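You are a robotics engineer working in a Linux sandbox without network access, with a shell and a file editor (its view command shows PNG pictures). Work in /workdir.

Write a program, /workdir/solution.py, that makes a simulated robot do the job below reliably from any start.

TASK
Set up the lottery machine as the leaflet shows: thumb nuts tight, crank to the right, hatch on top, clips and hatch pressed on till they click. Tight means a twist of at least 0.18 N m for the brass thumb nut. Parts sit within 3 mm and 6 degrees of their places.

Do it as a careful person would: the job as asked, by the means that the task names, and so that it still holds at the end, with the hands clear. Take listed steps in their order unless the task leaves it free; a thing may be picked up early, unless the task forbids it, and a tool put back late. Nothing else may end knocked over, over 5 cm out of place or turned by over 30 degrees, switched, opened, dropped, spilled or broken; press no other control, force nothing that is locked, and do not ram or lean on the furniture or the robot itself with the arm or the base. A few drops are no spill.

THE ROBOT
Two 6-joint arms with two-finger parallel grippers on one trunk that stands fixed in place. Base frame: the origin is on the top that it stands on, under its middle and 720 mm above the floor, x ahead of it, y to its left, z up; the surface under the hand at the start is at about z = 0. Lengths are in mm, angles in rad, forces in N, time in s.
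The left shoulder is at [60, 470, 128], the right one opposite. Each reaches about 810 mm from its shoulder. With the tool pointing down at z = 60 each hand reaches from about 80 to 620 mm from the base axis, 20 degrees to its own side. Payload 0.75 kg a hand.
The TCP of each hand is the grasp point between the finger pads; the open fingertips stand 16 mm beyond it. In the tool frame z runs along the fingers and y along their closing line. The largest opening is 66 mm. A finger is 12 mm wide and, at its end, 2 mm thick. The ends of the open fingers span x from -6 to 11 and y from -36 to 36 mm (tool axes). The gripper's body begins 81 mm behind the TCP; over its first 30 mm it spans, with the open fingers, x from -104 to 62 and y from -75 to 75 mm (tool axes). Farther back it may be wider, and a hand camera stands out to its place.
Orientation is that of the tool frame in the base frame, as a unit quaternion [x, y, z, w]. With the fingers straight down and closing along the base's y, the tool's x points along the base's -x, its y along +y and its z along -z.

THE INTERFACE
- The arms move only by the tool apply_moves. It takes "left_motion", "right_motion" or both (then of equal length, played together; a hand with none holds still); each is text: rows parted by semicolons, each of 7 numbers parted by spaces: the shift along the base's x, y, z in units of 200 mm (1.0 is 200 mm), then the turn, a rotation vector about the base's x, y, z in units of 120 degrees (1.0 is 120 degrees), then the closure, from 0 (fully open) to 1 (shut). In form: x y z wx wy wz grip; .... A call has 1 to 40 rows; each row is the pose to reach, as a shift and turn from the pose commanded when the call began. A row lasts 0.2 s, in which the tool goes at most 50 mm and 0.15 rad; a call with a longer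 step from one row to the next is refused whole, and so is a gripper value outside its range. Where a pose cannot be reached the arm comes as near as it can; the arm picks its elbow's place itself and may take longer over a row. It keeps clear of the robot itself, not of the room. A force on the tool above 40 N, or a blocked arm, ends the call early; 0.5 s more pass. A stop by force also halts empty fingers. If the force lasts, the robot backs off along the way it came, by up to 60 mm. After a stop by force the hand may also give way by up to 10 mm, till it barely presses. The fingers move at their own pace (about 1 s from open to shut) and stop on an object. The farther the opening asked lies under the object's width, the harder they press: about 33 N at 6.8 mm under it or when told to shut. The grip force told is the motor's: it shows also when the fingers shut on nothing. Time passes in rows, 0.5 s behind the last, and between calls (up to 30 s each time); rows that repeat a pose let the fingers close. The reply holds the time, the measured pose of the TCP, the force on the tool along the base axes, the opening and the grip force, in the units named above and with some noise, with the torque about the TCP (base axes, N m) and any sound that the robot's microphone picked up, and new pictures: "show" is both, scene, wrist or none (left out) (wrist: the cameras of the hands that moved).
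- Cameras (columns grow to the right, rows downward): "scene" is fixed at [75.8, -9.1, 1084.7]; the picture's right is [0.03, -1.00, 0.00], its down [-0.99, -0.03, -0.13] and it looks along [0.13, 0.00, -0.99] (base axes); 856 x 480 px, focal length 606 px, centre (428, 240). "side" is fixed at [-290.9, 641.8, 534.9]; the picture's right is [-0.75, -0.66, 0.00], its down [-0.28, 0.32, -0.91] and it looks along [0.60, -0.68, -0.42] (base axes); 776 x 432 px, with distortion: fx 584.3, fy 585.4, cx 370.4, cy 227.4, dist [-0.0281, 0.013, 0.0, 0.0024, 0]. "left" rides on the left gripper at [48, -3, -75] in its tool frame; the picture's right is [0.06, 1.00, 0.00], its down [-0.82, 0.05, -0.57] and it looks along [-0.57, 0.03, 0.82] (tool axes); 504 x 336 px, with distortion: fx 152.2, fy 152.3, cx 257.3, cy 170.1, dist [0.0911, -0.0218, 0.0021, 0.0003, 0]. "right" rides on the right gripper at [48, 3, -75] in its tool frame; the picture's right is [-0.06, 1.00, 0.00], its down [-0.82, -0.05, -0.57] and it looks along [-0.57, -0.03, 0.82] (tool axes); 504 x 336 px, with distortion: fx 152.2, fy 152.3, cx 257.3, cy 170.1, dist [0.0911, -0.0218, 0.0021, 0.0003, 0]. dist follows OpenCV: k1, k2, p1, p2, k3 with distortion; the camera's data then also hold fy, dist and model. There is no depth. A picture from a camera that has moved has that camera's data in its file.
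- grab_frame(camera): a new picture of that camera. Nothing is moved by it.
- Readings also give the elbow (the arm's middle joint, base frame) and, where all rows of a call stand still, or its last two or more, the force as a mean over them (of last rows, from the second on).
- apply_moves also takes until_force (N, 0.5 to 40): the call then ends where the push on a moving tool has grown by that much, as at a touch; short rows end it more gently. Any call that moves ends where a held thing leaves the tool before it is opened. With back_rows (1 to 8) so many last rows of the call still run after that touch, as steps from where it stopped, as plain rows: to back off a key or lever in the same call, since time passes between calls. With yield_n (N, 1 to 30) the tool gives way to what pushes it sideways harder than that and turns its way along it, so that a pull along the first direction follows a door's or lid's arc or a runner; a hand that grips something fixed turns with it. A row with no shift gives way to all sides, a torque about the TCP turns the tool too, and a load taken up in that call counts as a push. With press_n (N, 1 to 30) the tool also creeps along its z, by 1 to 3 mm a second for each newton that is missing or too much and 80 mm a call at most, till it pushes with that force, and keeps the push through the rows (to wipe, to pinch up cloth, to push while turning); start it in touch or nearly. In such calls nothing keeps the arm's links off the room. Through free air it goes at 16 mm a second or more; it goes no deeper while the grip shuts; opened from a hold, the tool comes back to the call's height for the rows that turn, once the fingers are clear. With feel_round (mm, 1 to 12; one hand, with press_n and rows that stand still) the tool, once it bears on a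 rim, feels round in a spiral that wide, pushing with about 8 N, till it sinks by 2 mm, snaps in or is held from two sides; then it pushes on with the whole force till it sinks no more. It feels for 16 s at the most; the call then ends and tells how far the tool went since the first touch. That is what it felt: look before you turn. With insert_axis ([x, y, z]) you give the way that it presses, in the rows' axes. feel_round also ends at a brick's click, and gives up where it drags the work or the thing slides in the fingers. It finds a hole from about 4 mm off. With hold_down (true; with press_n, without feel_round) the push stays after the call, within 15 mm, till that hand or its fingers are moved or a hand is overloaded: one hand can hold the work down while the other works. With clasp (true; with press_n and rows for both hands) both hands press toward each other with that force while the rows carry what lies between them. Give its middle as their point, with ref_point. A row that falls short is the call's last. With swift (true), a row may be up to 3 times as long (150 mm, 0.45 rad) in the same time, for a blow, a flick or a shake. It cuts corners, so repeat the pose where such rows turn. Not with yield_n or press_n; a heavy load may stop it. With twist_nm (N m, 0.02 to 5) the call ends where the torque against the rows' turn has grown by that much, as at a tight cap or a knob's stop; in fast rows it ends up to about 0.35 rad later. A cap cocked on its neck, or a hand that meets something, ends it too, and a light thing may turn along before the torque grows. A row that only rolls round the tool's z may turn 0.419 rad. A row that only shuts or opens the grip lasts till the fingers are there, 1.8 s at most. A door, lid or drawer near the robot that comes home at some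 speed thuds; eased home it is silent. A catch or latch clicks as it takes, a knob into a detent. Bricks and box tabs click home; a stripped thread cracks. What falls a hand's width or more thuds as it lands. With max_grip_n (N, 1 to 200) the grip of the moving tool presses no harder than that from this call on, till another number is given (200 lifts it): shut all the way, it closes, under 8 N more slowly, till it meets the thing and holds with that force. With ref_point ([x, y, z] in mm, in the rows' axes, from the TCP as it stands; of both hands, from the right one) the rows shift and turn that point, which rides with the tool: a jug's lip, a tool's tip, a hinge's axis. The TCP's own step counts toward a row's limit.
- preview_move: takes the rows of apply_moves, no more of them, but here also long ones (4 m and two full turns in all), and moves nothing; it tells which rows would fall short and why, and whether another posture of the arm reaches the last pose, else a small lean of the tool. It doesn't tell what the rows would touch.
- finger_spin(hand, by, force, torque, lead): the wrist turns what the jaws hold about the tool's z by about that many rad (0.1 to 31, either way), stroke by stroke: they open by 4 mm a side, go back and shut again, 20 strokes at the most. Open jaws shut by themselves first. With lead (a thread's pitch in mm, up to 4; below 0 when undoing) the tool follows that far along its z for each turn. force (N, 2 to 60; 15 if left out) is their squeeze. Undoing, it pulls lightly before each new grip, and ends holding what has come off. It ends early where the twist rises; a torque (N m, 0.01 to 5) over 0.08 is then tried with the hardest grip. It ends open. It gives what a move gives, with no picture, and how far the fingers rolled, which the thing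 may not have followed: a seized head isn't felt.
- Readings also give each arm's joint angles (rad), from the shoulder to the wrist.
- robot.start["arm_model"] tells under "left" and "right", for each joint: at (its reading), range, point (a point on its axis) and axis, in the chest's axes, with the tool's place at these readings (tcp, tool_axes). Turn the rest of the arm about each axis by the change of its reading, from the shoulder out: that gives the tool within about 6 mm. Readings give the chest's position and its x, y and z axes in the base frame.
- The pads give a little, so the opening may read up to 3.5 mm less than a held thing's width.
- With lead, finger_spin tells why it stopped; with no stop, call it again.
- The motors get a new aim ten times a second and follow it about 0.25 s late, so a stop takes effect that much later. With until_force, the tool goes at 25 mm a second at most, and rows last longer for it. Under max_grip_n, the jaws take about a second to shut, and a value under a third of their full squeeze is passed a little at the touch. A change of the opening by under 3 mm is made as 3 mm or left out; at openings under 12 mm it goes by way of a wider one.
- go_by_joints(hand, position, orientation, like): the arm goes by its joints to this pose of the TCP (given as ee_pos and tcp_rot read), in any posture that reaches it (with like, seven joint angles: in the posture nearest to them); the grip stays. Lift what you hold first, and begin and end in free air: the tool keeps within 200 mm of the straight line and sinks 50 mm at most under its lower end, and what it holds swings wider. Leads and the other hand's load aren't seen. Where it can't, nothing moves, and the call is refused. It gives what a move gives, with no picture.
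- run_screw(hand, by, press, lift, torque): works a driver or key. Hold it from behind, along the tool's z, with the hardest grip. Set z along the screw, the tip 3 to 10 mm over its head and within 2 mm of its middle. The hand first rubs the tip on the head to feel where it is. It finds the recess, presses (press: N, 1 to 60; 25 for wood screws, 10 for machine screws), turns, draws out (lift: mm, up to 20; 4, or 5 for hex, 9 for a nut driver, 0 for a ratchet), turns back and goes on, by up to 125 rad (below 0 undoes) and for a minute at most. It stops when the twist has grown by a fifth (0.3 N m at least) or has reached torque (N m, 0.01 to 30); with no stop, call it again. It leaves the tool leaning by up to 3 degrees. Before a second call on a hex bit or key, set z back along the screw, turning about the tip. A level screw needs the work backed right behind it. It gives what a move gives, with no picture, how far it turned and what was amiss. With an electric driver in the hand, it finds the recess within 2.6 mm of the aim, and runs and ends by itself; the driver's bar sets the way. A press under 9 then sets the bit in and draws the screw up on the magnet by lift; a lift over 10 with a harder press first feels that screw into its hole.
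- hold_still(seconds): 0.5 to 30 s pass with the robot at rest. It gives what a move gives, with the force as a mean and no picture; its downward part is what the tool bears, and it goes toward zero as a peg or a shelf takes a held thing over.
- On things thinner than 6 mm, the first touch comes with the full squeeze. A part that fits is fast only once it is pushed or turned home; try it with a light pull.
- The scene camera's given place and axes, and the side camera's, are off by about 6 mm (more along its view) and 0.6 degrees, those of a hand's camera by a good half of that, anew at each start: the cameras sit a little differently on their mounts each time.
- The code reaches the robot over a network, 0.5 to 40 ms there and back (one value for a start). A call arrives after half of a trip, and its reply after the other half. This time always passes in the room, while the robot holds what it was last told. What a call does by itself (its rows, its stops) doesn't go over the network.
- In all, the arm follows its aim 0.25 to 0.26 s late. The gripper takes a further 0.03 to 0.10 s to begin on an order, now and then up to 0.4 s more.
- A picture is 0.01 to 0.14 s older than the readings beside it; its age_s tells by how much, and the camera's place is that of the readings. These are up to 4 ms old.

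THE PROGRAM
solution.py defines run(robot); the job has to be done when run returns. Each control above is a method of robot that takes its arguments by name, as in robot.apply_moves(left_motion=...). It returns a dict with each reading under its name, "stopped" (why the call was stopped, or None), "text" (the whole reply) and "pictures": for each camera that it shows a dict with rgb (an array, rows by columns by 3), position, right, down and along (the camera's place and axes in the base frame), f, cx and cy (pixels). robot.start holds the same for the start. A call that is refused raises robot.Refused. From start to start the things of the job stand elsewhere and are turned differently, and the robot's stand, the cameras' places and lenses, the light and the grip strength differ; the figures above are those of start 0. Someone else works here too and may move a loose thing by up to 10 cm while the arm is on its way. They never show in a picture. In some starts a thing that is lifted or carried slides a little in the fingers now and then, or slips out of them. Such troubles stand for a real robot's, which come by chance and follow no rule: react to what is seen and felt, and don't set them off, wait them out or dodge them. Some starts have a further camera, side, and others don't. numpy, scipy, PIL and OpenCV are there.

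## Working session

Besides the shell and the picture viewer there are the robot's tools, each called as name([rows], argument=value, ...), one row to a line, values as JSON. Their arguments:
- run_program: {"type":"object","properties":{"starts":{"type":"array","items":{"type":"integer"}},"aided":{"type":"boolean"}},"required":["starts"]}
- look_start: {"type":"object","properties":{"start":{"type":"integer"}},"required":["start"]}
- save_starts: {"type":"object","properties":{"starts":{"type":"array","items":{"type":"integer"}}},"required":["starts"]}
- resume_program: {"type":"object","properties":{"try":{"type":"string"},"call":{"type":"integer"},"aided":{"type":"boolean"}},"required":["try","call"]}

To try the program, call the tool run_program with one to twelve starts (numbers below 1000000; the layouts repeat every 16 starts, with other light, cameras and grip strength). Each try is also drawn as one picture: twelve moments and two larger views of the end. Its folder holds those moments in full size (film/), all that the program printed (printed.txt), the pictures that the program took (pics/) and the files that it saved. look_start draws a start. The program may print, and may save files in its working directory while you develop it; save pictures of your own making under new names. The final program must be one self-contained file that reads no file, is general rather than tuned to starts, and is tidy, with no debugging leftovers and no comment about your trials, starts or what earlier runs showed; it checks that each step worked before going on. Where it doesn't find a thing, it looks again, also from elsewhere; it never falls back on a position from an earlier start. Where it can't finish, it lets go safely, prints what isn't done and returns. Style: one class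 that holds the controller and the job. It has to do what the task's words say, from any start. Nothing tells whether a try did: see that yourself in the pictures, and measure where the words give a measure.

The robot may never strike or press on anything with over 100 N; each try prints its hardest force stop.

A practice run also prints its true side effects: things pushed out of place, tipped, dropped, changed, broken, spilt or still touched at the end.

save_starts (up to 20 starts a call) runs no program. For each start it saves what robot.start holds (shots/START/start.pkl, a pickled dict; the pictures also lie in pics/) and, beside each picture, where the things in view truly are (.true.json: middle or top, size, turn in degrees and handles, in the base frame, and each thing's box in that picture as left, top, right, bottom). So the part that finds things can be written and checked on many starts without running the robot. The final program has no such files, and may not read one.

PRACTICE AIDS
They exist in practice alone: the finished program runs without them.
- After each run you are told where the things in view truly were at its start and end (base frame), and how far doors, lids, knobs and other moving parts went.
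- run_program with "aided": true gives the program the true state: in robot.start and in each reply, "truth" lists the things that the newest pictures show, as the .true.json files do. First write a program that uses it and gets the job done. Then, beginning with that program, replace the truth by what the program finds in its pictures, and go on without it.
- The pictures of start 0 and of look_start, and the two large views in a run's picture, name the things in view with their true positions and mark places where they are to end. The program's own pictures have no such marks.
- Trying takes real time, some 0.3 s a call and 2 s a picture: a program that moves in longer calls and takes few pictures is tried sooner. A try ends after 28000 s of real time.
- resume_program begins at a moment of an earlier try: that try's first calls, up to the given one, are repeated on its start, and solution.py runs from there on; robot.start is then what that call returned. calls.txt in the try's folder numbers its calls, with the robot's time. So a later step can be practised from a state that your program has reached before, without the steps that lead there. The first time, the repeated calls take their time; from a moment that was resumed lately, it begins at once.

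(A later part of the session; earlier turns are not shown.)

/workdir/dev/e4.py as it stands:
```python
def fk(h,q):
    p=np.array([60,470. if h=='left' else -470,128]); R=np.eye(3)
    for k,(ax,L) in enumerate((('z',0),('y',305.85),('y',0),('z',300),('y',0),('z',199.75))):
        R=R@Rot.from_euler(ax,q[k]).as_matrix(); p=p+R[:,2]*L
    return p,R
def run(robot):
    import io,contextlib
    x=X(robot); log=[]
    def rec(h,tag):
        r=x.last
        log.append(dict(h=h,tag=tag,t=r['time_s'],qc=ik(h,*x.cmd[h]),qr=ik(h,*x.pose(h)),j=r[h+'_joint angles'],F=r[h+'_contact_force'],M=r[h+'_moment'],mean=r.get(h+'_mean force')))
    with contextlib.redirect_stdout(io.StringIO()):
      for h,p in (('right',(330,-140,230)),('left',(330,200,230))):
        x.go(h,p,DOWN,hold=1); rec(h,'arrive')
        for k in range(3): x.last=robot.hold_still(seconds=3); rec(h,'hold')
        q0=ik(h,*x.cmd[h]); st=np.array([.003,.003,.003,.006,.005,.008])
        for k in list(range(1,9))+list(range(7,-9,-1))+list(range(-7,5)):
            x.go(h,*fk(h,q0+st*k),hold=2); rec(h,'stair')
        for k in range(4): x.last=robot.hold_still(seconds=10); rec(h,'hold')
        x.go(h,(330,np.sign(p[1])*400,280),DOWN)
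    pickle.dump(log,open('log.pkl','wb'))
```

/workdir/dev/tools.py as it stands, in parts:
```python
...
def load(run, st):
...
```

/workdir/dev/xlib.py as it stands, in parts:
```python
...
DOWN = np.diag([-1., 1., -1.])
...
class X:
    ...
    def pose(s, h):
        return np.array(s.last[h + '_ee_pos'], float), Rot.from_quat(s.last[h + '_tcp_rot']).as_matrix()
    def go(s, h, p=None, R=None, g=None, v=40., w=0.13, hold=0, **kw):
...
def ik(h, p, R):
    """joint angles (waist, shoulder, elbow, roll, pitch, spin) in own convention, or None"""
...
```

```bash
cd /workdir; python3 - <<'EOF'
import pickle,numpy as np
np.set_printoptions(precision=1,suppress=True,linewidth=200)
L=pickle.load(open('runs/006_start0/log.pkl','rb'))
for h in('right','left'):
  l=[e for e in L if e['h']==h]; q0=l[0]['qc']; print(h,q0.round(2).tolist())
  for e in l: print(e['tag'][:2],'%5.1f'%e['t'],'cmd',round((e['qc']-q0)[0]*1e3),'rd',(e['qr']-q0)*1e3,'err',(e['qr']-e['qc'])*1e3,'F',np.array(e['F']),'M',e['M'])
EOF
```

```text
right [0.89, 0.43, 1.06, 0.0, 1.65, 0.89]
ar   1.2 cmd 0 rd [ 5.5 14.  -7.9  0.9  2.4  3.6] err [ 5.5 14.  -7.9  0.9  2.4  3.6] F [ 6.9 10.   3.1] M [-0.05, 0.04, -0.12]
ho   4.7 cmd 0 rd [ 5.1 12.6 -6.3  0.9  2.1  3.2] err [ 5.1 12.6 -6.3  0.9  2.1  3.2] F [6.3 9.4 4.2] M [-0.06, 0.06, -0.13]
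ho   8.2 cmd 0 rd [ 5.1 12.7 -8.2  0.9  3.9  3.2] err [ 5.1 12.7 -8.2  0.9  3.9  3.2] F [4.7 6.3 2.6] M [-0.08, 0.0, -0.09]
ho  11.7 cmd 0 rd [ 4.7 11.9 -7.7  0.9  4.2  2.7] err [ 4.7 11.9 -7.7  0.9  4.2  2.7] F [4.2 6.4 1.7] M [-0.02, 0.03, -0.08]
st  12.9 cmd 3 rd [ 4.   8.9 -3.2  5.9  9.4  6.5] err [ 1.   5.9 -6.2 -0.1  4.4 -1.5] F [1.7 1.7 0.3] M [0.05, -0.12, 0.15]
st  14.0 cmd 6 rd [ 4.3  9.4 -4.   9.1 12.1 15. ] err [ -1.7   3.4 -10.   -2.9   2.1  -1. ] F [3.7 5.  2.2] M [-0.08, -0.02, 0.13]
st  15.1 cmd 9 rd [ 4.2  9.5  0.8 18.5 14.7 15.7] err [-4.8  0.5 -8.2  0.5 -0.3 -8.3] F [5.1 4.5 4.5] M [0.05, -0.1, 0.13]
st  16.2 cmd 12 rd [ 5.1  9.4  3.5 23.7 18.6 27.1] err [-6.9 -2.6 -8.5 -0.3 -1.4 -4.9] F [3.9 2.6 2.4] M [0.03, -0.15, 0.11]
st  17.4 cmd 15 rd [ 8.5  8.5 13.2 28.4 23.3 34.8] err [-6.5 -6.5 -1.8 -1.6 -1.7 -5.2] F [-1.3 -2.6 -0.8] M [0.03, -0.08, 0.1]
st  18.5 cmd 18 rd [11.7  9.4 13.2 33.7 28.8 40.5] err [-6.3 -8.6 -4.8 -2.3 -1.2 -7.5] F [ 0.1 -1.3  0.2] M [0.02, -0.1, 0.12]
st  19.6 cmd 21 rd [13.3  9.8 20.5 42.4 29.7 52.6] err [ -7.7 -11.2  -0.5   0.4  -5.3  -3.4] F [-0.9 -1.5  0.4] M [0.05, -0.12, 0.06]
st  20.8 cmd 24 rd [17.5 19.1 19.1 47.4 45.3 57.4] err [-6.5 -4.9 -4.9 -0.6  5.3 -6.6] F [-1.7 -5.8 -2. ] M [0.03, -0.11, 0.11]
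st  21.9 cmd 21 rd [18.  17.8 20.4 40.6 37.6 57.2] err [-3.  -3.2 -0.6 -1.4  2.6  1.2] F [ 1.1 -0.3 -0.1] M [0.01, 0.07, 0.12]
st  23.0 cmd 18 rd [17.6 18.2 20.1 38.6 33.4 56.6] err [-0.4  0.2  2.1  2.6  3.4  8.6] F [-2.3 -1.8 -2.8] M [-0.03, 0.09, -0.1]
st  24.2 cmd 15 rd [18.3 19.  15.1 28.7 30.5 48.5] err [ 3.3  4.   0.1 -1.3  5.5  8.5] F [-2.4 -3.  -3.3] M [-0.03, 0.09, -0.08]
st  25.3 cmd 12 rd [17.5 19.  15.4 26.9 19.2 39.4] err [ 5.5  7.   3.4  2.9 -0.8  7.4] F [ 2.2  4.3 -0.1] M [-0.04, 0.1, -0.1]
st  26.4 cmd 9 rd [15.1 17.7 12.6 19.  20.  28.5] err [6.1 8.7 3.6 1.  5.  4.5] F [-1.7 -1.5 -4.1] M [0.07, 0.01, -0.14]
st  27.6 cmd 6 rd [11.7 18.3  6.4 15.9 13.3 20.8] err [ 5.7 12.3  0.4  3.9  3.3  4.8] F [ 0.2  1.8 -3.4] M [-0.04, 0.13, -0.09]
st  28.7 cmd 3 rd [ 8.9 15.5  5.5 10.4  7.7 15.7] err [ 5.9 12.5  2.5  4.4  2.7  7.7] F [ 1.1  4.4 -1.7] M [-0.04, 0.13, -0.11]
st  29.8 cmd 0 rd [ 5.7 11.9  4.4  3.4  1.8 10. ] err [ 5.7 11.9  4.4  3.4  1.8 10. ] F [ 0.1  2.2 -3.4] M [0.01, 0.08, -0.13]
st  30.9 cmd -3 rd [ 1.1 10.4 -0.4 -0.5  0.1 -6.9] err [ 4.1 13.4  2.6  5.5  5.1  1.1] F [-0.3  0.7 -4.5] M [-0.01, 0.1, -0.08]
st  32.1 cmd -6 rd [ 0.2  6.8 -2.  -5.9 -7.1 -8.2] err [ 6.2 12.8  4.   6.1  2.9  7.8] F [ 0.8  2.9 -2.9] M [0.03, 0.08, -0.11]
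st  33.2 cmd -9 rd [ -3.    2.3  -2.2 -14.1 -14.5 -14. ] err [ 6.  11.3  6.8  3.9  0.5 10. ] F [ 0.6  1.3 -4. ] M [0.04, 0.07, -0.11]
st  34.3 cmd -12 rd [ -5.2  -1.2  -4.3 -20.6 -19.7 -26.7] err [ 6.8 10.8  7.7  3.4  0.3  5.3] F [ 0.9  1.9 -2.6] M [-0.04, 0.16, -0.1]
st  35.5 cmd -15 rd [ -9.1  -0.9 -11.2 -26.8 -21.3 -33.1] err [ 5.9 14.1  3.8  3.2  3.7  6.9] F [ 0.   2.2 -3.3] M [-0.04, 0.07, -0.11]
st  36.6 cmd -18 rd [-10.3  -1.1 -18.8 -34.5 -22.9 -41. ] err [ 7.7 16.9 -0.8  1.5  7.1  7. ] F [ 1.6  2.2 -3.7] M [-0.05, 0.11, -0.05]
st  37.7 cmd -21 rd [-14.8  -6.1 -20.9 -39.4 -28.5 -47.9] err [ 6.2 14.9  0.1  2.6  6.5  8.1] F [ 1.2  3.1 -2.2] M [-0.01, 0.12, -0.13]
st  38.9 cmd -24 rd [-18.1 -10.7 -20.8 -43.9 -36.8 -61.5] err [ 5.9 13.3  3.2  4.1  3.2  2.5] F [ 1.1  3.6 -1.9] M [-0.03, 0.11, -0.12]
st  40.0 cmd -21 rd [-18.  -10.4 -23.7 -39.2 -27.4 -61.3] err [ 3.  10.6 -2.7  2.8  7.6 -5.3] F [-1.4 -1.7 -4.7] M [0.05, -0.08, 0.12]
st  41.1 cmd -18 rd [-18.5 -11.9 -20.9 -32.5 -30.3 -53.2] err [-0.5  6.1 -2.9  3.5 -0.3 -5.2] F [2.7 2.6 1. ] M [-0.1, -0.01, 0.12]
st  42.2 cmd -15 rd [-18.9 -12.  -21.8 -28.  -22.5 -47.3] err [-3.9  3.  -6.8  2.   2.5 -7.3] F [1.8 2.1 0.6] M [0.03, -0.11, 0.13]
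st  43.4 cmd -12 rd [-17.9 -11.3 -15.5 -23.3 -19.7 -35.9] err [-5.9  0.7 -3.5  0.7  0.3 -3.9] F [ 0.1 -0.4 -0.7] M [0.03, -0.1, 0.07]
st  44.5 cmd -9 rd [-16.6 -10.7 -15.7 -13.  -13.8 -33.7] err [-7.6 -1.7 -6.7  5.   1.2 -9.7] F [ 0.5 -0.3  2.2] M [0.07, -0.13, 0.06]
st  45.6 cmd -6 rd [-13.2 -11.6 -13.5  -8.7 -11.1 -20. ] err [-7.2 -5.6 -7.5  3.3 -1.1 -4. ] F [1.2 1.6 3.5] M [0.01, -0.11, 0.12]
st  46.8 cmd -3 rd [ -8.3 -10.4 -10.1  -6.4  -3.1 -14.8] err [-5.3 -7.4 -7.1 -0.4  1.9 -6.8] F [-0.6 -1.6  1.8] M [0.02, -0.09, 0.11]
st  47.9 cmd 0 rd [-7.  -9.7 -6.6  4.3  1.6 -2.6] err [-7.  -9.7 -6.6  4.3  1.6 -2.6] F [1.6 0.6 3.5] M [-0.07, 0.07, 0.12]
st  49.0 cmd 3 rd [-2.5 -4.6 -7.4  3.8  7.4  3.9] err [ -5.5  -7.6 -10.4  -2.2   2.4  -4.1] F [0.6 0.2 2.7] M [0.01, -0.01, 0.11]
st  50.1 cmd 6 rd [-1.7 -4.  -0.9 14.7  9.1 13.5] err [ -7.7 -10.   -6.9   2.7  -0.9  -2.5] F [ 1.4 -1.1  2.3] M [0.0, -0.03, 0.07]
st  51.3 cmd 9 rd [ 3.9  0.8  1.8 19.5 18.  19.6] err [-5.1 -8.2 -7.2  1.5  3.  -4.4] F [-1.7 -3.1  0.3] M [0.03, -0.13, 0.1]
st  52.4 cmd 12 rd [ 5.5  6.6  5.5 24.3 24.9 25.6] err [-6.5 -5.4 -6.5  0.3  4.9 -6.4] F [-3.1 -5.4 -2.4] M [0.06, -0.02, 0.13]
ho  62.9 cmd 12 rd [ 8.   8.6  4.1 23.1 25.9 26. ] err [-4.  -3.4 -7.9 -0.9  5.9 -6. ] F [-2.3 -3.2 -1.2] M [0.07, -0.03, 0.1]
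ho  73.5 cmd 12 rd [ 8.6 10.2  3.3 24.7 26.4 26.7] err [-3.4 -1.8 -8.7  0.7  6.4 -5.3] F [-1.  -2.3 -0.5] M [0.03, -0.03, 0.07]
ho  84.0 cmd 12 rd [ 9.3 11.6  2.3 23.5 27.6 25.3] err [-2.7 -0.4 -9.7 -0.5  7.6 -6.7] F [-1.4 -2.  -0.4] M [-0.02, -0.02, 0.07]
ho  94.5 cmd 12 rd [10.1 11.9  2.8 23.5 26.7 26.1] err [-1.9 -0.1 -9.2 -0.5  6.7 -5.9] F [-1.4 -1.6  0.1] M [-0.01, -0.03, 0.05]
left [-0.79, 0.27, 1.28, -0.0, 1.59, -0.79]
ar  97.3 cmd 0 rd [-0.2 -5.7 -3.   4.2  4.5  3.9] err [-0.2 -5.7 -3.   4.2  4.5  3.9] F [-1.8  2.1  1.1] M [0.01, 0.16, -0.08]
ho 100.9 cmd 0 rd [ 0.6 -4.3 -3.8  2.8  5.3  4.6] err [ 0.6 -4.3 -3.8  2.8  5.3  4.6] F [-0.1  2.   1. ] M [0.04, 0.15, -0.11]
ho 104.4 cmd 0 rd [ 0.2 -3.9 -3.7  4.2  6.2  4.3] err [ 0.2 -3.9 -3.7  4.2  6.2  4.3] F [-2.1  2.2  1.1] M [-0.02, 0.09, -0.07]
ho 107.9 cmd 0 rd [ 0.  -3.7 -3.   4.2  5.2  4.1] err [ 0.  -3.7 -3.   4.2  5.2  4.1] F [-1.4  2.1  0.9] M [-0.02, 0.03, -0.1]
st 109.0 cmd 3 rd [-0.4 -3.2 -2.6  8.5  5.8  3.9] err [-3.4 -6.2 -5.6  2.5  0.8 -4.1] F [ 0.2 -1.3  2.1] M [-0.15, 0.0, 0.08]
st 110.2 cmd 6 rd [ 1.8 -1.5  1.3 11.4  8.6  8.2] err [-4.2 -7.5 -4.7 -0.6 -1.4 -7.8] F [-1.8 -0.1  1.5] M [-0.09, 0.0, 0.07]
st 111.3 cmd 9 rd [ 6.6  0.2  9.  15.9 11.8 25. ] err [-2.4 -8.8 -0.  -2.1 -3.2  1. ] F [ 0.4 -1.   3. ] M [-0.04, 0.08, 0.05]
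st 112.4 cmd 12 rd [ 7.7  5.2  9.  19.1 23.7 28.3] err [-4.3 -6.8 -3.  -4.9  3.7 -3.7] F [-2.6  1.6  0.4] M [-0.14, -0.04, 0.1]
st 113.6 cmd 15 rd [10.3  6.5 11.9 27.9 24.8 35. ] err [-4.7 -8.5 -3.1 -2.1 -0.2 -5. ] F [-1.5  0.7  2.1] M [-0.1, -0.01, 0.08]
st 114.7 cmd 18 rd [10.5 10.9 15.7 34.3 33.3 47.4] err [-7.5 -7.1 -2.3 -1.7  3.3 -0.6] F [-3.3  1.3  0.5] M [-0.12, -0.02, 0.11]
st 115.8 cmd 21 rd [15.6 11.4 18.6 37.6 32.5 54.5] err [-5.4 -9.6 -2.4 -4.4 -2.5 -1.5] F [ 0.5 -2.6  3.9] M [0.0, 0.12, 0.11]
st 117.0 cmd 24 rd [18.5 15.4 19.9 46.9 40.7 59.7] err [-5.5 -8.6 -4.1 -1.1  0.7 -4.3] F [-0.4 -1.5  1.6] M [-0.07, -0.06, 0.08]
st 118.1 cmd 21 rd [18.4 13.8 22.3 41.  37.3 57.4] err [-2.6 -7.2  1.3 -1.   2.3  1.4] F [-0.7  0.7  1.2] M [0.11, 0.05, -0.09]
st 119.2 cmd 18 rd [19.2 14.4 21.4 39.4 36.3 52.2] err [ 1.2 -3.6  3.4  3.4  6.3  4.2] F [-1.2  2.1  0.1] M [0.15, 0.03, -0.11]
st 120.3 cmd 15 rd [18.6 14.1 21.3 31.7 27.3 45.3] err [ 3.6 -0.9  6.3  1.7  2.3  5.3] F [ 0.6  0.  -0.8] M [0.16, 0.02, -0.11]
st 121.5 cmd 12 rd [17.4 14.7 20.5 28.2 19.3 31.9] err [ 5.4  2.7  8.5  4.2 -0.7 -0.1] F [ 1.6 -1.  -1.3] M [0.11, 0.03, -0.1]
st 122.6 cmd 9 rd [12.3 13.2 20.8 22.1 15.1 24.6] err [ 3.3  4.2 11.8  4.1  0.1  0.6] F [ 0.8  0.3 -3.7] M [0.06, 0.0, -0.05]
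st 123.7 cmd 6 rd [10.4 14.4 14.7 14.8 16.  18.6] err [4.4 8.4 8.7 2.8 6.  2.6] F [-0.8  2.1 -4.4] M [0.1, 0.01, -0.11]
st 124.9 cmd 3 rd [ 7.2 12.5 12.7  8.7  5.8  7.3] err [ 4.2  9.5  9.7  2.7  0.8 -0.7] F [ 2.2 -0.3 -3.7] M [0.14, 0.05, -0.07]
st 126.0 cmd 0 rd [ 6.2 11.3 10.4  0.1  0.9  6.2] err [ 6.2 11.3 10.4  0.1  0.9  6.2] F [ 1.6 -0.7 -3.4] M [0.13, 0.01, -0.06]
st 127.1 cmd -3 rd [ 3.2  6.2  9.8 -2.8 -4.7 -6.9] err [ 6.2  9.2 12.8  3.2  0.3  1.1] F [ 1.1  0.1 -4.4] M [0.07, 0.03, -0.08]
st 128.2 cmd -6 rd [ -0.6   3.4   4.7  -5.6 -10.9 -12.6] err [ 5.4  9.4 10.7  6.4 -0.9  3.4] F [ 2.1 -1.5 -2.5] M [0.14, 0.06, -0.09]
st 129.4 cmd -9 rd [ -3.    2.2   3.6 -15.5 -13.1 -17.2] err [ 6.  11.2 12.6  2.5  1.9  6.8] F [ 1.6  0.2 -3.8] M [0.12, 0.0, -0.1]
st 130.5 cmd -12 rd [ -8.1   0.2  -1.3 -18.  -17.6 -34.4] err [ 3.9 12.2 10.7  6.   2.4 -2.4] F [ 0.6  1.7 -4. ] M [0.1, 0.04, -0.1]
st 131.6 cmd -15 rd [-10.   -0.2  -7.3 -26.2 -20.  -38.5] err [ 5.  14.8  7.7  3.8  5.   1.5] F [ 0.4  1.2 -4.5] M [0.06, -0.08, -0.1]
st 132.8 cmd -18 rd [-14.5  -4.9 -10.1 -29.8 -28.3 -47. ] err [ 3.5 13.1  7.9  6.2  1.7  1. ] F [ 1.7  0.  -2.9] M [0.09, -0.03, -0.11]
st 133.9 cmd -21 rd [-16.3  -5.5 -14.3 -36.5 -30.9 -51. ] err [ 4.7 15.5  6.7  5.5  4.1  5. ] F [-0.2  1.5 -3.9] M [0.08, -0.07, -0.1]
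st 135.0 cmd -24 rd [-21.2 -10.6 -15.5 -38.3 -36.5 -67.9] err [ 2.8 13.4  8.5  9.7  3.5 -3.9] F [ 2.3  1.2 -3.6] M [0.11, 0.02, -0.11]
st 136.2 cmd -21 rd [-21.7 -11.2 -15.6 -38.2 -38.6 -66.4] err [ -0.7   9.8   5.4   3.8  -3.6 -10.4] F [ 2.  -1.3 -2.6] M [-0.16, 0.0, 0.11]
st 137.3 cmd -18 rd [-21.3 -10.8 -16.6 -38.7 -35.  -54.1] err [-3.3  7.2  1.4 -2.7 -5.  -6.1] F [ 5.8 -7.5  2.8] M [-0.04, 0.0, 0.07]
st 138.4 cmd -15 rd [-21.3 -10.4 -16.8 -28.  -23.3 -46. ] err [-6.3  4.6 -1.8  2.   1.7 -6. ] F [-1.5  0.8 -1.6] M [-0.13, 0.0, 0.12]
st 139.6 cmd -12 rd [-21.8 -11.2 -11.2 -22.5 -25.  -44.3] err [ -9.8   0.8   0.8   1.5  -5.  -12.3] F [ 4.9 -4.8  4.7] M [0.03, 0.16, 0.06]
st 140.7 cmd -9 rd [-12.3 -11.4 -10.3 -21.9 -15.5 -24.9] err [-3.3 -2.4 -1.3 -3.9 -0.5 -0.9] F [ 0.4 -1.3  1.3] M [-0.14, -0.02, 0.07]
st 141.8 cmd -6 rd [-10.4 -11.   -9.3 -18.   -9.6 -18.9] err [-4.4 -5.  -3.3 -6.   0.4 -2.9] F [ 0.5 -1.7  2.6] M [-0.11, 0.0, 0.11]
st 142.9 cmd -3 rd [ -7.9  -9.   -8.5  -8.3  -2.4 -14.1] err [-4.9 -6.  -5.5 -2.3  2.6 -6.1] F [ 0.2 -2.4  3.7] M [0.04, 0.17, 0.07]
st 144.1 cmd 0 rd [-7.4 -5.3 -7.2  1.5  2.6 -3.4] err [-7.4 -5.3 -7.2  1.5  2.6 -3.4] F [ 0.7 -2.4  4. ] M [-0.12, 0.06, 0.09]
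st 145.2 cmd 3 rd [-1.5 -4.7  0.7  7.1  2.6  4.7] err [-4.5 -7.7 -2.3  1.1 -2.4 -3.3] F [-1.5  0.4  2.2] M [-0.14, -0.02, 0.14]
st 146.3 cmd 6 rd [ 0.5  0.6  4.4 11.4 11.9  8.8] err [-5.5 -5.4 -1.6 -0.6  1.9 -7.2] F [-1.4 -0.8  1.7] M [0.0, 0.08, 0.11]
st 147.5 cmd 9 rd [ 2.5  1.2  7.4 15.8 12.4 20.9] err [-6.5 -7.8 -1.6 -2.2 -2.6 -3.1] F [ 0.9 -2.8  4.1] M [0.04, 0.11, 0.08]
st 148.6 cmd 12 rd [ 5.2  4.1 10.  26.  16.6 27.8] err [-6.8 -7.9 -2.   2.  -3.4 -4.2] F [-2.1 -0.8  1.2] M [-0.04, -0.16, 0.1]
ho 159.1 cmd 12 rd [ 7.   6.  11.3 26.1 19.  29.6] err [-5.  -6.  -0.7  2.1 -1.  -2.4] F [-1.5  0.2  0.9] M [0.01, -0.11, 0.08]
ho 169.6 cmd 12 rd [ 7.9  8.2 11.  24.8 21.4 30.5] err [-4.1 -3.8 -1.   0.8  1.4 -1.5] F [-1.5  0.9 -0.3] M [-0.01, -0.06, 0.04]
ho 180.2 cmd 12 rd [ 9.9  8.9 12.3 24.9 19.2 30.5] err [-2.1 -3.1  0.3  0.9 -0.8 -1.5] F [-1.   0.1 -0.2] M [0.01, -0.03, 0.07]
ho 190.7 cmd 12 rd [10.3 10.9 10.9 24.9 21.5 30.8] err [-1.7 -1.1 -1.1  0.9  1.5 -1.2] F [-1.2  0.1  0. ] M [-0.01, -0.08, 0.03]
```

```bash
cd /workdir; python3 - <<'EOF'
import pickle,numpy as np
np.set_printoptions(precision=1,suppress=True,linewidth=200)
L=pickle.load(open('runs/006_start0/log.pkl','rb'))
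exec(open('dev/xlib.py').read()); exec(open('dev/e4.py').read())
np.set_printoptions(precision=1,suppress=True,linewidth=200)
for h in('right',):
  l=[e for e in L if e['h']==h]; q0=l[0]['qc']; m=-1 if h=='left' else 1
  for e in l[:30]+l[-4:]:
    j=e['j']; qj=np.array([m*j[0],j[1]+.196,j[3]-.196,m*j[4],j[5],m*j[6]])
    print(e['tag'][:2],'joint-cmd',(qj-e['qc'])*1e3,'joint-ik',(qj-e['qr'])*1e3,'fk(j)-ee',fk(h,qj)[0]-fk(h,e['qr'])[0],'ee-cmd',fk(h,e['qr'])[0]-fk(h,e['qc'])[0])
d=pickle.load(open('runs/004_start7/snap_005.pkl','rb')); print({k:v for k,v in d['pictures']['left'].items() if k!='rgb'}); print(d['reading']['text'])
EOF
head -c 1500 runs/006_start0/calls.txt; ls -la --time-style=full-iso runs/006_start0
```

```text
ar joint-cmd [ 4.9 14.7 -8.5  2.   3.3  2.9] joint-ik [-0.6  0.7 -0.6  1.1  0.8 -0.6] fk(j)-ee [ 0.  -0.  -0.1] ee-cmd [-0.5  3.4 -3.6]
ho joint-cmd [ 4.9 12.7 -7.5  2.   3.3  1.9] joint-ik [-0.2  0.1 -1.2  1.1  1.1 -1.2] fk(j)-ee [-0.1  0.1  0.3] ee-cmd [-0.6  3.  -3.5]
ho joint-cmd [ 2.9 10.7 -5.5  2.   3.3  1.9] joint-ik [-2.2 -2.1  2.6  1.1 -0.6 -1.2] fk(j)-ee [ 0.2 -0.9  0.1] ee-cmd [-0.6  3.  -3. ]
ho joint-cmd [ 2.9 10.7 -5.5  2.   3.3  1.9] joint-ik [-1.7 -1.2  2.1  1.1 -0.9 -0.8] fk(j)-ee [ 0.2 -0.6 -0.1] ee-cmd [-0.6  2.7 -2.8]
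st joint-cmd [-0.1  7.7 -8.5 -1.   7.3 -3.1] joint-ik [-1.1  1.8 -2.3 -0.9  2.9 -1.6] fk(j)-ee [ 0.5 -0.4 -0.1] ee-cmd [ 0.2  0.9 -0.6]
st joint-cmd [ -3.1   3.7 -11.5  -3.    3.3  -2.1] joint-ik [-1.4  0.3 -1.6 -0.1  1.2 -1.1] fk(j)-ee [ 0.5 -0.3  0.4] ee-cmd [2.1 0.5 1.5]
st joint-cmd [-6.1  0.7 -9.5  1.   0.3 -8.1] joint-ik [-1.3  0.2 -1.3  0.5  0.5  0.2] fk(j)-ee [ 0.4 -0.2  0.3] ee-cmd [2.5 0.  2.2]
st joint-cmd [-7.1 -2.3 -8.5 -0.   0.3 -6.1] joint-ik [-0.2  0.3 -0.   0.3  1.7 -1.1] fk(j)-ee [-0.2 -0.3 -0.1] ee-cmd [ 3.3 -0.6  3.6]
st joint-cmd [-6.1 -5.3 -2.5 -0.   1.3 -7.1] joint-ik [ 0.4  1.2 -0.7  1.6  3.  -1.9] fk(j)-ee [-0.6  0.  -0.2] ee-cmd [ 2.4 -1.8  3.2]
st joint-cmd [-6.1 -7.3 -5.5 -1.   1.3 -8.1] joint-ik [ 0.2  1.2 -0.7  1.3  2.5 -0.6] fk(j)-ee [-0.4  0.  -0.3] ee-cmd [ 2.7 -1.6  5. ]
st joint-cmd [ -7.1 -10.3  -1.5   0.   -3.7  -4.1] joint-ik [ 0.7  0.9 -1.  -0.4  1.5 -0.7] fk(j)-ee [-0.2  0.1 -0. ] ee-cmd [ 2.6 -1.8  4.7]
st joint-cmd [-7.1 -6.3 -4.5 -1.   5.3 -7.1] joint-ik [-0.6 -1.4  0.4 -0.4  0.  -0.5] fk(j)-ee [ 0.1 -0.3  0.5] ee-cmd [ 1.9 -2.1  3.5]
st joint-cmd [-4.1 -1.3 -1.5 -2.   3.3  0.9] joint-ik [-1.1  1.9 -0.9 -0.6  0.6 -0.3] fk(j)-ee [ 0.6 -0.2 -0.5] ee-cmd [ 0.8 -1.5  1.5]
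st joint-cmd [-1.1  1.7  1.5  2.   4.3  5.9] joint-ik [-0.7  1.4 -0.7 -0.6  0.8 -2.7] fk(j)-ee [ 0.4 -0.2 -0.4] ee-cmd [-0.9 -0.6 -0.6]
st joint-cmd [ 1.9  4.7  0.5 -0.   4.3  6.9] joint-ik [-1.3  0.6  0.3  1.3 -1.3 -1.6] fk(j)-ee [ 0.4  0.  -0.4] ee-cmd [-1.4  0.1 -1.7]
st joint-cmd [ 4.9  5.7  3.5  4.  -0.7  5.9] joint-ik [-0.5 -1.3  0.   1.1  0.  -1.5] fk(j)-ee [-0.1 -0.1  0.5] ee-cmd [-2.2  1.9 -3.9]
st joint-cmd [6.9 8.7 3.5 1.  5.3 3.9] joint-ik [ 0.9 -0.1 -0.1 -0.   0.2 -0.5] fk(j)-ee [-0.3  0.2  0.1] ee-cmd [-2.7  1.  -4.7]
st joint-cmd [ 5.9 11.7  0.5  4.   3.3  2.9] joint-ik [ 0.3 -0.6  0.1  0.1 -0.  -1.9] fk(j)-ee [-0.2  0.   0.2] ee-cmd [-2.2  2.3 -5.3]
st joint-cmd [ 5.9 11.7  3.5  6.   1.3  5.9] joint-ik [ 0.  -0.8  1.   1.6 -1.5 -1.7] fk(j)-ee [-0.2  0.2  0.1] ee-cmd [-2.5  2.3 -6. ]
st joint-cmd [ 6.9 10.7  5.5  3.   1.3  9.9] joint-ik [ 1.2 -1.3  1.1 -0.4 -0.5 -0.1] fk(j)-ee [-0.5  0.1  0.2] ee-cmd [-2.4  2.  -6.4]
st joint-cmd [ 2.9 13.7  1.5  8.   6.3  0.9] joint-ik [-1.2  0.3 -1.1  2.5  1.2 -0.1] fk(j)-ee [ 0.  -0.   0.2] ee-cmd [-2.3  1.7 -6.5]
st joint-cmd [ 5.9 13.7  4.5  7.   2.3  4.9] joint-ik [-0.3  0.9  0.5  0.9 -0.7 -2.8] fk(j)-ee [ 0.   0.2 -0.5] ee-cmd [-3.   2.5 -6.7]
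st joint-cmd [ 4.9 11.7  5.5  6.   2.3  7.9] joint-ik [-1.   0.4 -1.4  2.1  1.7 -2. ] fk(j)-ee [-0.  -0.1  0.2] ee-cmd [-2.6  2.1 -7. ]
st joint-cmd [ 6.9 12.7  4.5  5.   2.3  5.9] joint-ik [ 0.1  1.8 -3.2  1.6  2.   0.6] fk(j)-ee [-0.1  0.5  0.2] ee-cmd [-2.9  2.2 -7. ]
st joint-cmd [ 5.9 15.7  2.5  4.   5.3  4.9] joint-ik [ 0.   1.5 -1.3  0.8  1.6 -2. ] fk(j)-ee [-0.1  0.2 -0.3] ee-cmd [-2.3  2.2 -7.3]
st joint-cmd [ 6.9 16.7  0.5  3.   5.3  5.9] joint-ik [-0.8 -0.2  1.3  1.5 -1.9 -1.1] fk(j)-ee [ 0.1  0.1 -0.3] ee-cmd [-2.4  2.9 -7.2]
st joint-cmd [ 6.9 14.7  1.5  4.   6.3  6.9] joint-ik [ 0.7 -0.2  1.4  1.4 -0.3 -1.2] fk(j)-ee [-0.6  0.2 -0.3] ee-cmd [-2.2  2.4 -6.6]
st joint-cmd [ 5.9 13.7  2.5  6.   3.3  2.9] joint-ik [ 0.   0.4 -0.8  1.9  0.   0.4] fk(j)-ee [-0.2  0.4  0.1] ee-cmd [-2.3  2.5 -6.9]
st joint-cmd [ 2.9  9.7 -1.5  4.   6.3 -5.1] joint-ik [-0.  -1.   1.2  1.2 -1.4  0.2] fk(j)-ee [-0.2  0.1  0.1] ee-cmd [-1.3  1.3 -3.9]
st joint-cmd [-0.1  6.7 -4.5  3.   1.3 -6.1] joint-ik [ 0.5  0.6 -1.6 -0.5  1.6 -0.9] fk(j)-ee [-0.1  0.1  0.2] ee-cmd [ 0.4  1.3 -1.8]
ho joint-cmd [-5.1 -4.3 -6.5 -0.   6.3 -8.1] joint-ik [-1.1 -0.9  1.4  0.9  0.4 -2.1] fk(j)-ee [-0.  -0.5 -0. ] ee-cmd [ 1.4 -1.2  3.8]
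ho joint-cmd [-3.1 -2.3 -8.5 -0.   6.3 -8.1] joint-ik [ 0.4 -0.5  0.2 -0.7 -0.1 -2.7] fk(j)-ee [-0.  -0.   0.1] ee-cmd [ 1.1 -0.7  3.4]
ho joint-cmd [-3.1 -1.3 -8.5 -0.   6.3 -8.1] joint-ik [-0.4 -0.9  1.2  0.5 -1.3 -1.4] fk(j)-ee [ 0.  -0.1  0. ] ee-cmd [ 1.1 -0.6  3.1]
ho joint-cmd [-2.1 -1.3 -8.5 -0.   7.3 -6.1] joint-ik [-0.2 -1.2  0.7  0.5  0.6 -0.2] fk(j)-ee [-0.2 -0.3  0.3] ee-cmd [ 0.9 -0.3  2.8]
{'position': array([391.2, 435.6, 262.7]), 'right': array([ 0.8, -0.7, -0. ]), 'down': array([-0.5, -0.6,  0.6]), 'along': array([-0.4, -0.4, -0.8]), 'f': 152.2, 'cx': 257.3, 'cy': 170.1, 'fy': 152.3, 'dist': array([ 0.1, -0. ,  0. ,  0. ,  0. ]), 'model': 'radial', 'age_s': 0.026}
time_s: 10.9
left_ee_pos: [358.1, 398.3, 188.2]
left_tcp_rot: [0.922, 0.387, -0.014, -0.002]
left_contact_force: [-3.5, 0.5, -0.8]
left_moment: [-0.05, 0.02, 0.15]
left_grip_width: 65.9
left_finger_force: 0.0
left_joint angles: [0.227, -0.147, 0.0, 1.869, 0.014, 1.443, -2.121]
left_elbow: [74.9, 466.9, 434.2]
right_ee_pos: [395.1, -469.8, 202.8]
right_tcp_rot: [-0.003, 1.0, -0.001, -0.01]
right_contact_force: [-2.8, 0.1, -0.4]
right_moment: [-0.06, -0.05, -0.02]
right_grip_width: 65.9
right_finger_force: 0.1
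right_joint angles: [0.002, -0.063, 0.0, 1.73, -0.002, 1.494, -0.005]
right_elbow: [99.9, -469.9, 431.1]
left joints allow a turn about the tool's z of: [0.873, -5.061]
chest position: [-0.1, -0.1, 128.2]
chest axes: [[1.0, 0.0, 0.0], [0.0, 1.0, 0.0], [0.0, 0.0, 1.0]]
1 1.2 s apply_moves
2 4.7 s hold_still
3 8.2 s hold_still
4 11.7 s hold_still
5 12.9 s apply_moves
6 14.0 s apply_moves
7 15.1 s apply_moves
8 16.2 s apply_moves
9 17.4 s apply_moves
10 18.5 s apply_moves
11 19.6 s apply_moves
12 20.8 s apply_moves
13 21.9 s apply_moves
14 23.0 s apply_moves
15 24.2 s apply_moves
16 25.3 s apply_moves
17 26.4 s apply_moves
18 27.6 s apply_moves
19 28.7 s apply_moves
20 29.8 s apply_moves
21 30.9 s apply_moves
22 32.1 s apply_moves
23 33.2 s apply_moves
24 34.3 s apply_moves
25 35.5 s apply_moves
26 36.6 s apply_moves
27 37.7 s apply_moves
28 38.9 s apply_moves
29 40.0 s apply_moves
30 41.1 s apply_moves
31 42.2 s apply_moves
32 43.4 s apply_moves
33 44.5 s apply_moves
34 45.6 s apply_moves
35 46.8 s apply_moves
36 47.9 s apply_moves
37 49.0 s apply_moves
38 50.1 s apply_moves
39 51.3 s apply_moves
40 52.4 s apply_moves
41 62.9 s hold_still
42 73.5 s hold_still
43 84.0 s hold_still
44 94.5 s hold_still
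45 96.4 s apply_moves
46 97.3 s apply_moves
47 100.9 s hold_still
48 104.4 s hold_still
49 107.9 s hold_still
50 109.0 s apply_moves
51 110.2 s apply_moves
52 111.3 s apply_moves
53 112.4 s apply_moves
54 113.6 s apply_moves
55 114.7 s apply_moves
56 115.8 s apply_moves
57 117.0 s apply_moves
58 118.1 s apply_moves
59 119.2 s apply_moves
60 120.3 s apply_moves
61 121.5 s apply_moves
62 122.6 s apply_moves
63 123.7 s apply_moves
64 124.9 s apply_moves
65 126.0 s apply_moves
66 127.1 s apply_moves
67 128.2 s apply_moves
68 129.4 s apply_moves
69 1total 1488
drwxr-xr-x 4 agent agent    4096 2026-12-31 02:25:30.403035107 +0000 .
drwxr-xr-x 7 agent agent    4096 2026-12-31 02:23:02.699028877 +0000 ..
-rw-r--r-- 1 agent agent    1998 1970-01-01 00:00:00.000000000 +0000 calls.txt
drwxr-xr-x 2 agent agent    4096 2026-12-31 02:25:30.363035105 +0000 film
-rw-r--r-- 1 agent agent 1462050 1970-01-01 00:00:00.000000000 +0000 film.png
-rw-r--r-- 1 agent agent   31133 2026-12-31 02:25:23.347034809 +0000 log.pkl
drwxr-xr-x 2 agent agent    4096 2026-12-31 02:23:03.021878428 +0000 pics
-rw-r--r-- 1 agent agent       0 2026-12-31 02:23:02.980632239 +0000 printed.txt
-rw-r--r-- 1 agent agent    6042 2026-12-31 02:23:02.705254782 +0000 solution.py
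```

```bash
cd /workdir/dev; python3 - <<'EOF'
import pickle
d=pickle.load(open('../runs/004_start7/snap_005.pkl','rb')); print({k:(v.tolist() if hasattr(v,'tolist') else v) for k,v in d['pictures']['left'].items() if k!='rgb'})
EOF
cat > e5.py <<'EOF'
def fk(h,q):
    p=np.array([60,470. if h=='left' else -470,128]); R=np.eye(3)
    for k,(ax,L) in enumerate((('z',0),('y',305.85),('y',0),('z',300),('y',0),('z',199.75))):
        R=R@Rot.from_euler(ax,q[k]).as_matrix(); p=p+R[:,2]*L
    return p,R
def run(robot):
    import io,contextlib
    x=X(robot); log=[]; rng=np.random.default_rng(0)
    def rec(h,tag,**k):
        r=x.last
        log.append(dict(h=h,tag=tag,t=r['time_s'],qc=ik(h,*x.cmd[h]),qr=ik(h,*x.pose(h)),j=r[h+'_joint angles'],**k))
    def rows(h,poses):
        p0,R0=x.cmd[h]
        t=';'.join(' '.join('%.6f'%v for v in [*((p-p0)/200),*(Rot.from_matrix(R@R0.T).as_rotvec()/np.radians(120)),0]) for p,R in poses)
        x.last=robot.apply_moves(**{h+'_motion':t}); x.cmd[h]=poses[-1]
    with contextlib.redirect_stdout(io.StringIO()):
        h='right'; p=np.array((330,-140,230.))
        x.go(h,p,DOWN,hold=1); rec(h,'arrive')
        for k in range(6): x.go(h,p); rec(h,'zero')
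        for k in range(6): x.go(h,p+(0,0,.05*(k+1))); rec(h,'tiny')
        for k in range(10): x.go(h,p+(0,0,2*(k+1)),hold=1); rec(h,'up')
        D=np.array([6,11,5.5,2,1.5,5.5])*1e-3
        for n in range(5):
            tp=p+rng.normal(size=3)*10; qt=ik(h,tp,DOWN); bias=np.zeros(6)
            for k in range(6):
                e=qt-ik(h,*x.pose(h))
                s=np.sign(e)*(np.abs(e)>np.array([.4,.5,.8,1.5,1.5,3])*1e-3)
                if k: bias+=.5*e
                rows(h,[fk(h,qt+bias+s*D*.8)]*3+[fk(h,qt+bias)]); rec(h,'servo',qt=qt,bias=bias.copy())
    pickle.dump(log,open('log.pkl','wb'))
EOF
cat xlib.py e5.py > ../solution.py
```

```text
{'position': [391.2, 435.6, 262.7], 'right': [0.7551, -0.6554, -0.0149], 'down': [-0.5208, -0.6135, 0.5936], 'along': [-0.3982, -0.4405, -0.8046], 'f': 152.2, 'cx': 257.3, 'cy': 170.1, 'fy': 152.3, 'dist': [0.0911, -0.0218, 0.0021, 0.0003, 0.0], 'model': 'radial', 'age_s': 0.026}
```

run_program(starts=[0,1], aided=true)

```text
start 0: the program ran to its end; ended at 59 s after 53 calls; force stops 0; side effects: none; picture: runs/007_start0/film.png
truly, at the start (base frame, mm): lottery plinth middle [291.0, -60.0, 23.0], turned -93.0 degrees; drum upright middle [380.0, 138.0, 71.0], turned 90.0 degrees; drum upright middle [380.0, -278.0, 71.0], turned -90.0 degrees; red lottery drum middle [362.0, 299.0, 78.0], turned -90.0 degrees; green ball dish middle [253.0, -286.0, 19.0], turned -85.0 degrees; prize sign middle [385.0, -400.0, 78.0], turned -90.0 degrees; brass hand bell middle [186.0, 322.0, 51.0], turned 81.0 degrees; brass thumb nut middle [245.0, 120.0, 17.0], turned -90.0 degrees; black axle clip middle [245.0, 180.0, 18.0], turned -90.0 degrees; brass thumb nut middle [185.0, -253.0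, 17.0], turned -35.0 degrees; black axle clip middle [200.0, -385.0, 18.0], turned -90.0 degrees; gold drum hatch middle [240.0, 250.0, 22.0], turned -90.0 degrees; large lottery parts board middle [320.0, 255.0, 4.0], turned -90.0 degrees; lottery machine leaflet middle [571.0, -92.0, 133.0], turned -94.0 degrees; small lottery parts board middle [295.0, -325.0, 15.0], turned -90.0 degrees
truly, at the end (base frame, mm): lottery plinth middle [291.0, -60.0, 23.0], turned -93.0 degrees; drum upright middle [380.0, 138.0, 71.0], turned 90.0 degrees; drum upright middle [380.0, -278.0, 71.0], turned -90.0 degrees; red lottery drum middle [362.0, 299.0, 78.0], turned -90.0 degrees; green ball dish middle [253.0, -286.0, 19.0], turned -85.0 degrees; prize sign middle [385.0, -400.0, 78.0], turned -90.0 degrees; brass hand bell middle [186.0, 322.0, 51.0], turned 81.0 degrees; brass thumb nut middle [245.0, 120.0, 17.0], turned -90.0 degrees; black axle clip middle [245.0, 180.0, 18.0], turned -90.0 degrees; brass thumb nut middle [185.0, -253.0, 17.0], turned -35.0 degrees; black axle clip middle [200.0, -385.0, 18.0], turned -90.0 degrees; gold drum hatch middle [240.0, 250.0, 22.0], turned -90.0 degrees; large lottery parts board middle [320.0, 255.0, 4.0], turned -90.0 degrees; small lottery parts board middle [295.0, -325.0, 15.0], turned -90.0 degrees; lottery machine leaflet middle [571.0, -92.0, 133.0], turned -94.0 degrees

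start 1: the program ran to its end; ended at 58 s after 53 calls; force stops 0; side effects: none; picture: runs/007_start1/film.png
truly, at the start (base frame, mm): lottery plinth middle [292.0, -68.0, 23.0], turned -88.0 degrees; drum upright middle [380.0, 138.0, 71.0], turned 90.0 degrees; drum upright middle [380.0, -278.0, 71.0], turned -90.0 degrees; red lottery drum middle [362.0, 299.0, 78.0], turned -90.0 degrees; green ball dish middle [275.0, -280.0, 19.0], turned -90.0 degrees; prize sign middle [385.0, -400.0, 78.0], turned -90.0 degrees; brass hand bell middle [211.0, 364.0, 55.0], turned 172.0 degrees; brass thumb nut middle [245.0, 120.0, 17.0], turned -90.0 degrees; black axle clip middle [245.0, 180.0, 18.0], turned -90.0 degrees; brass thumb nut middle [184.0, -260.0, 17.0], turned 9.0 degrees; black axle clip middle [127.0, -306.0, 10.0], turned 36.0 degrees; gold drum hatch middle [240.0, 250.0, 22.0], turned -90.0 degrees; large lottery parts board middle [320.0, 255.0, 4.0], turned -90.0 degrees; lottery machine leaflet middle [567.0, -98.0, 133.0], turned -91.0 degrees; small lottery parts board middle [295.0, -325.0, 15.0], turned -90.0 degrees
truly, at the end (base frame, mm): lottery plinth middle [292.0, -68.0, 23.0], turned -88.0 degrees; drum upright middle [380.0, 138.0, 71.0], turned 90.0 degrees; drum upright middle [380.0, -278.0, 71.0], turned -90.0 degrees; red lottery drum middle [362.0, 299.0, 78.0], turned -90.0 degrees; green ball dish middle [275.0, -280.0, 19.0], turned -90.0 degrees; prize sign middle [385.0, -400.0, 78.0], turned -90.0 degrees; brass hand bell middle [211.0, 364.0, 55.0], turned 172.0 degrees; brass thumb nut middle [245.0, 120.0, 17.0], turned -90.0 degrees; black axle clip middle [245.0, 180.0, 18.0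], turned -90.0 degrees; brass thumb nut middle [184.0, -260.0, 17.0], turned 9.0 degrees; black axle clip middle [127.0, -306.0, 10.0], turned 36.0 degrees; gold drum hatch middle [240.0, 250.0, 22.0], turned -90.0 degrees; large lottery parts board middle [320.0, 255.0, 4.0], turned -90.0 degrees; small lottery parts board middle [295.0, -325.0, 15.0], turned -90.0 degrees; lottery machine leaflet middle [567.0, -98.0, 133.0], turned -91.0 degrees
```

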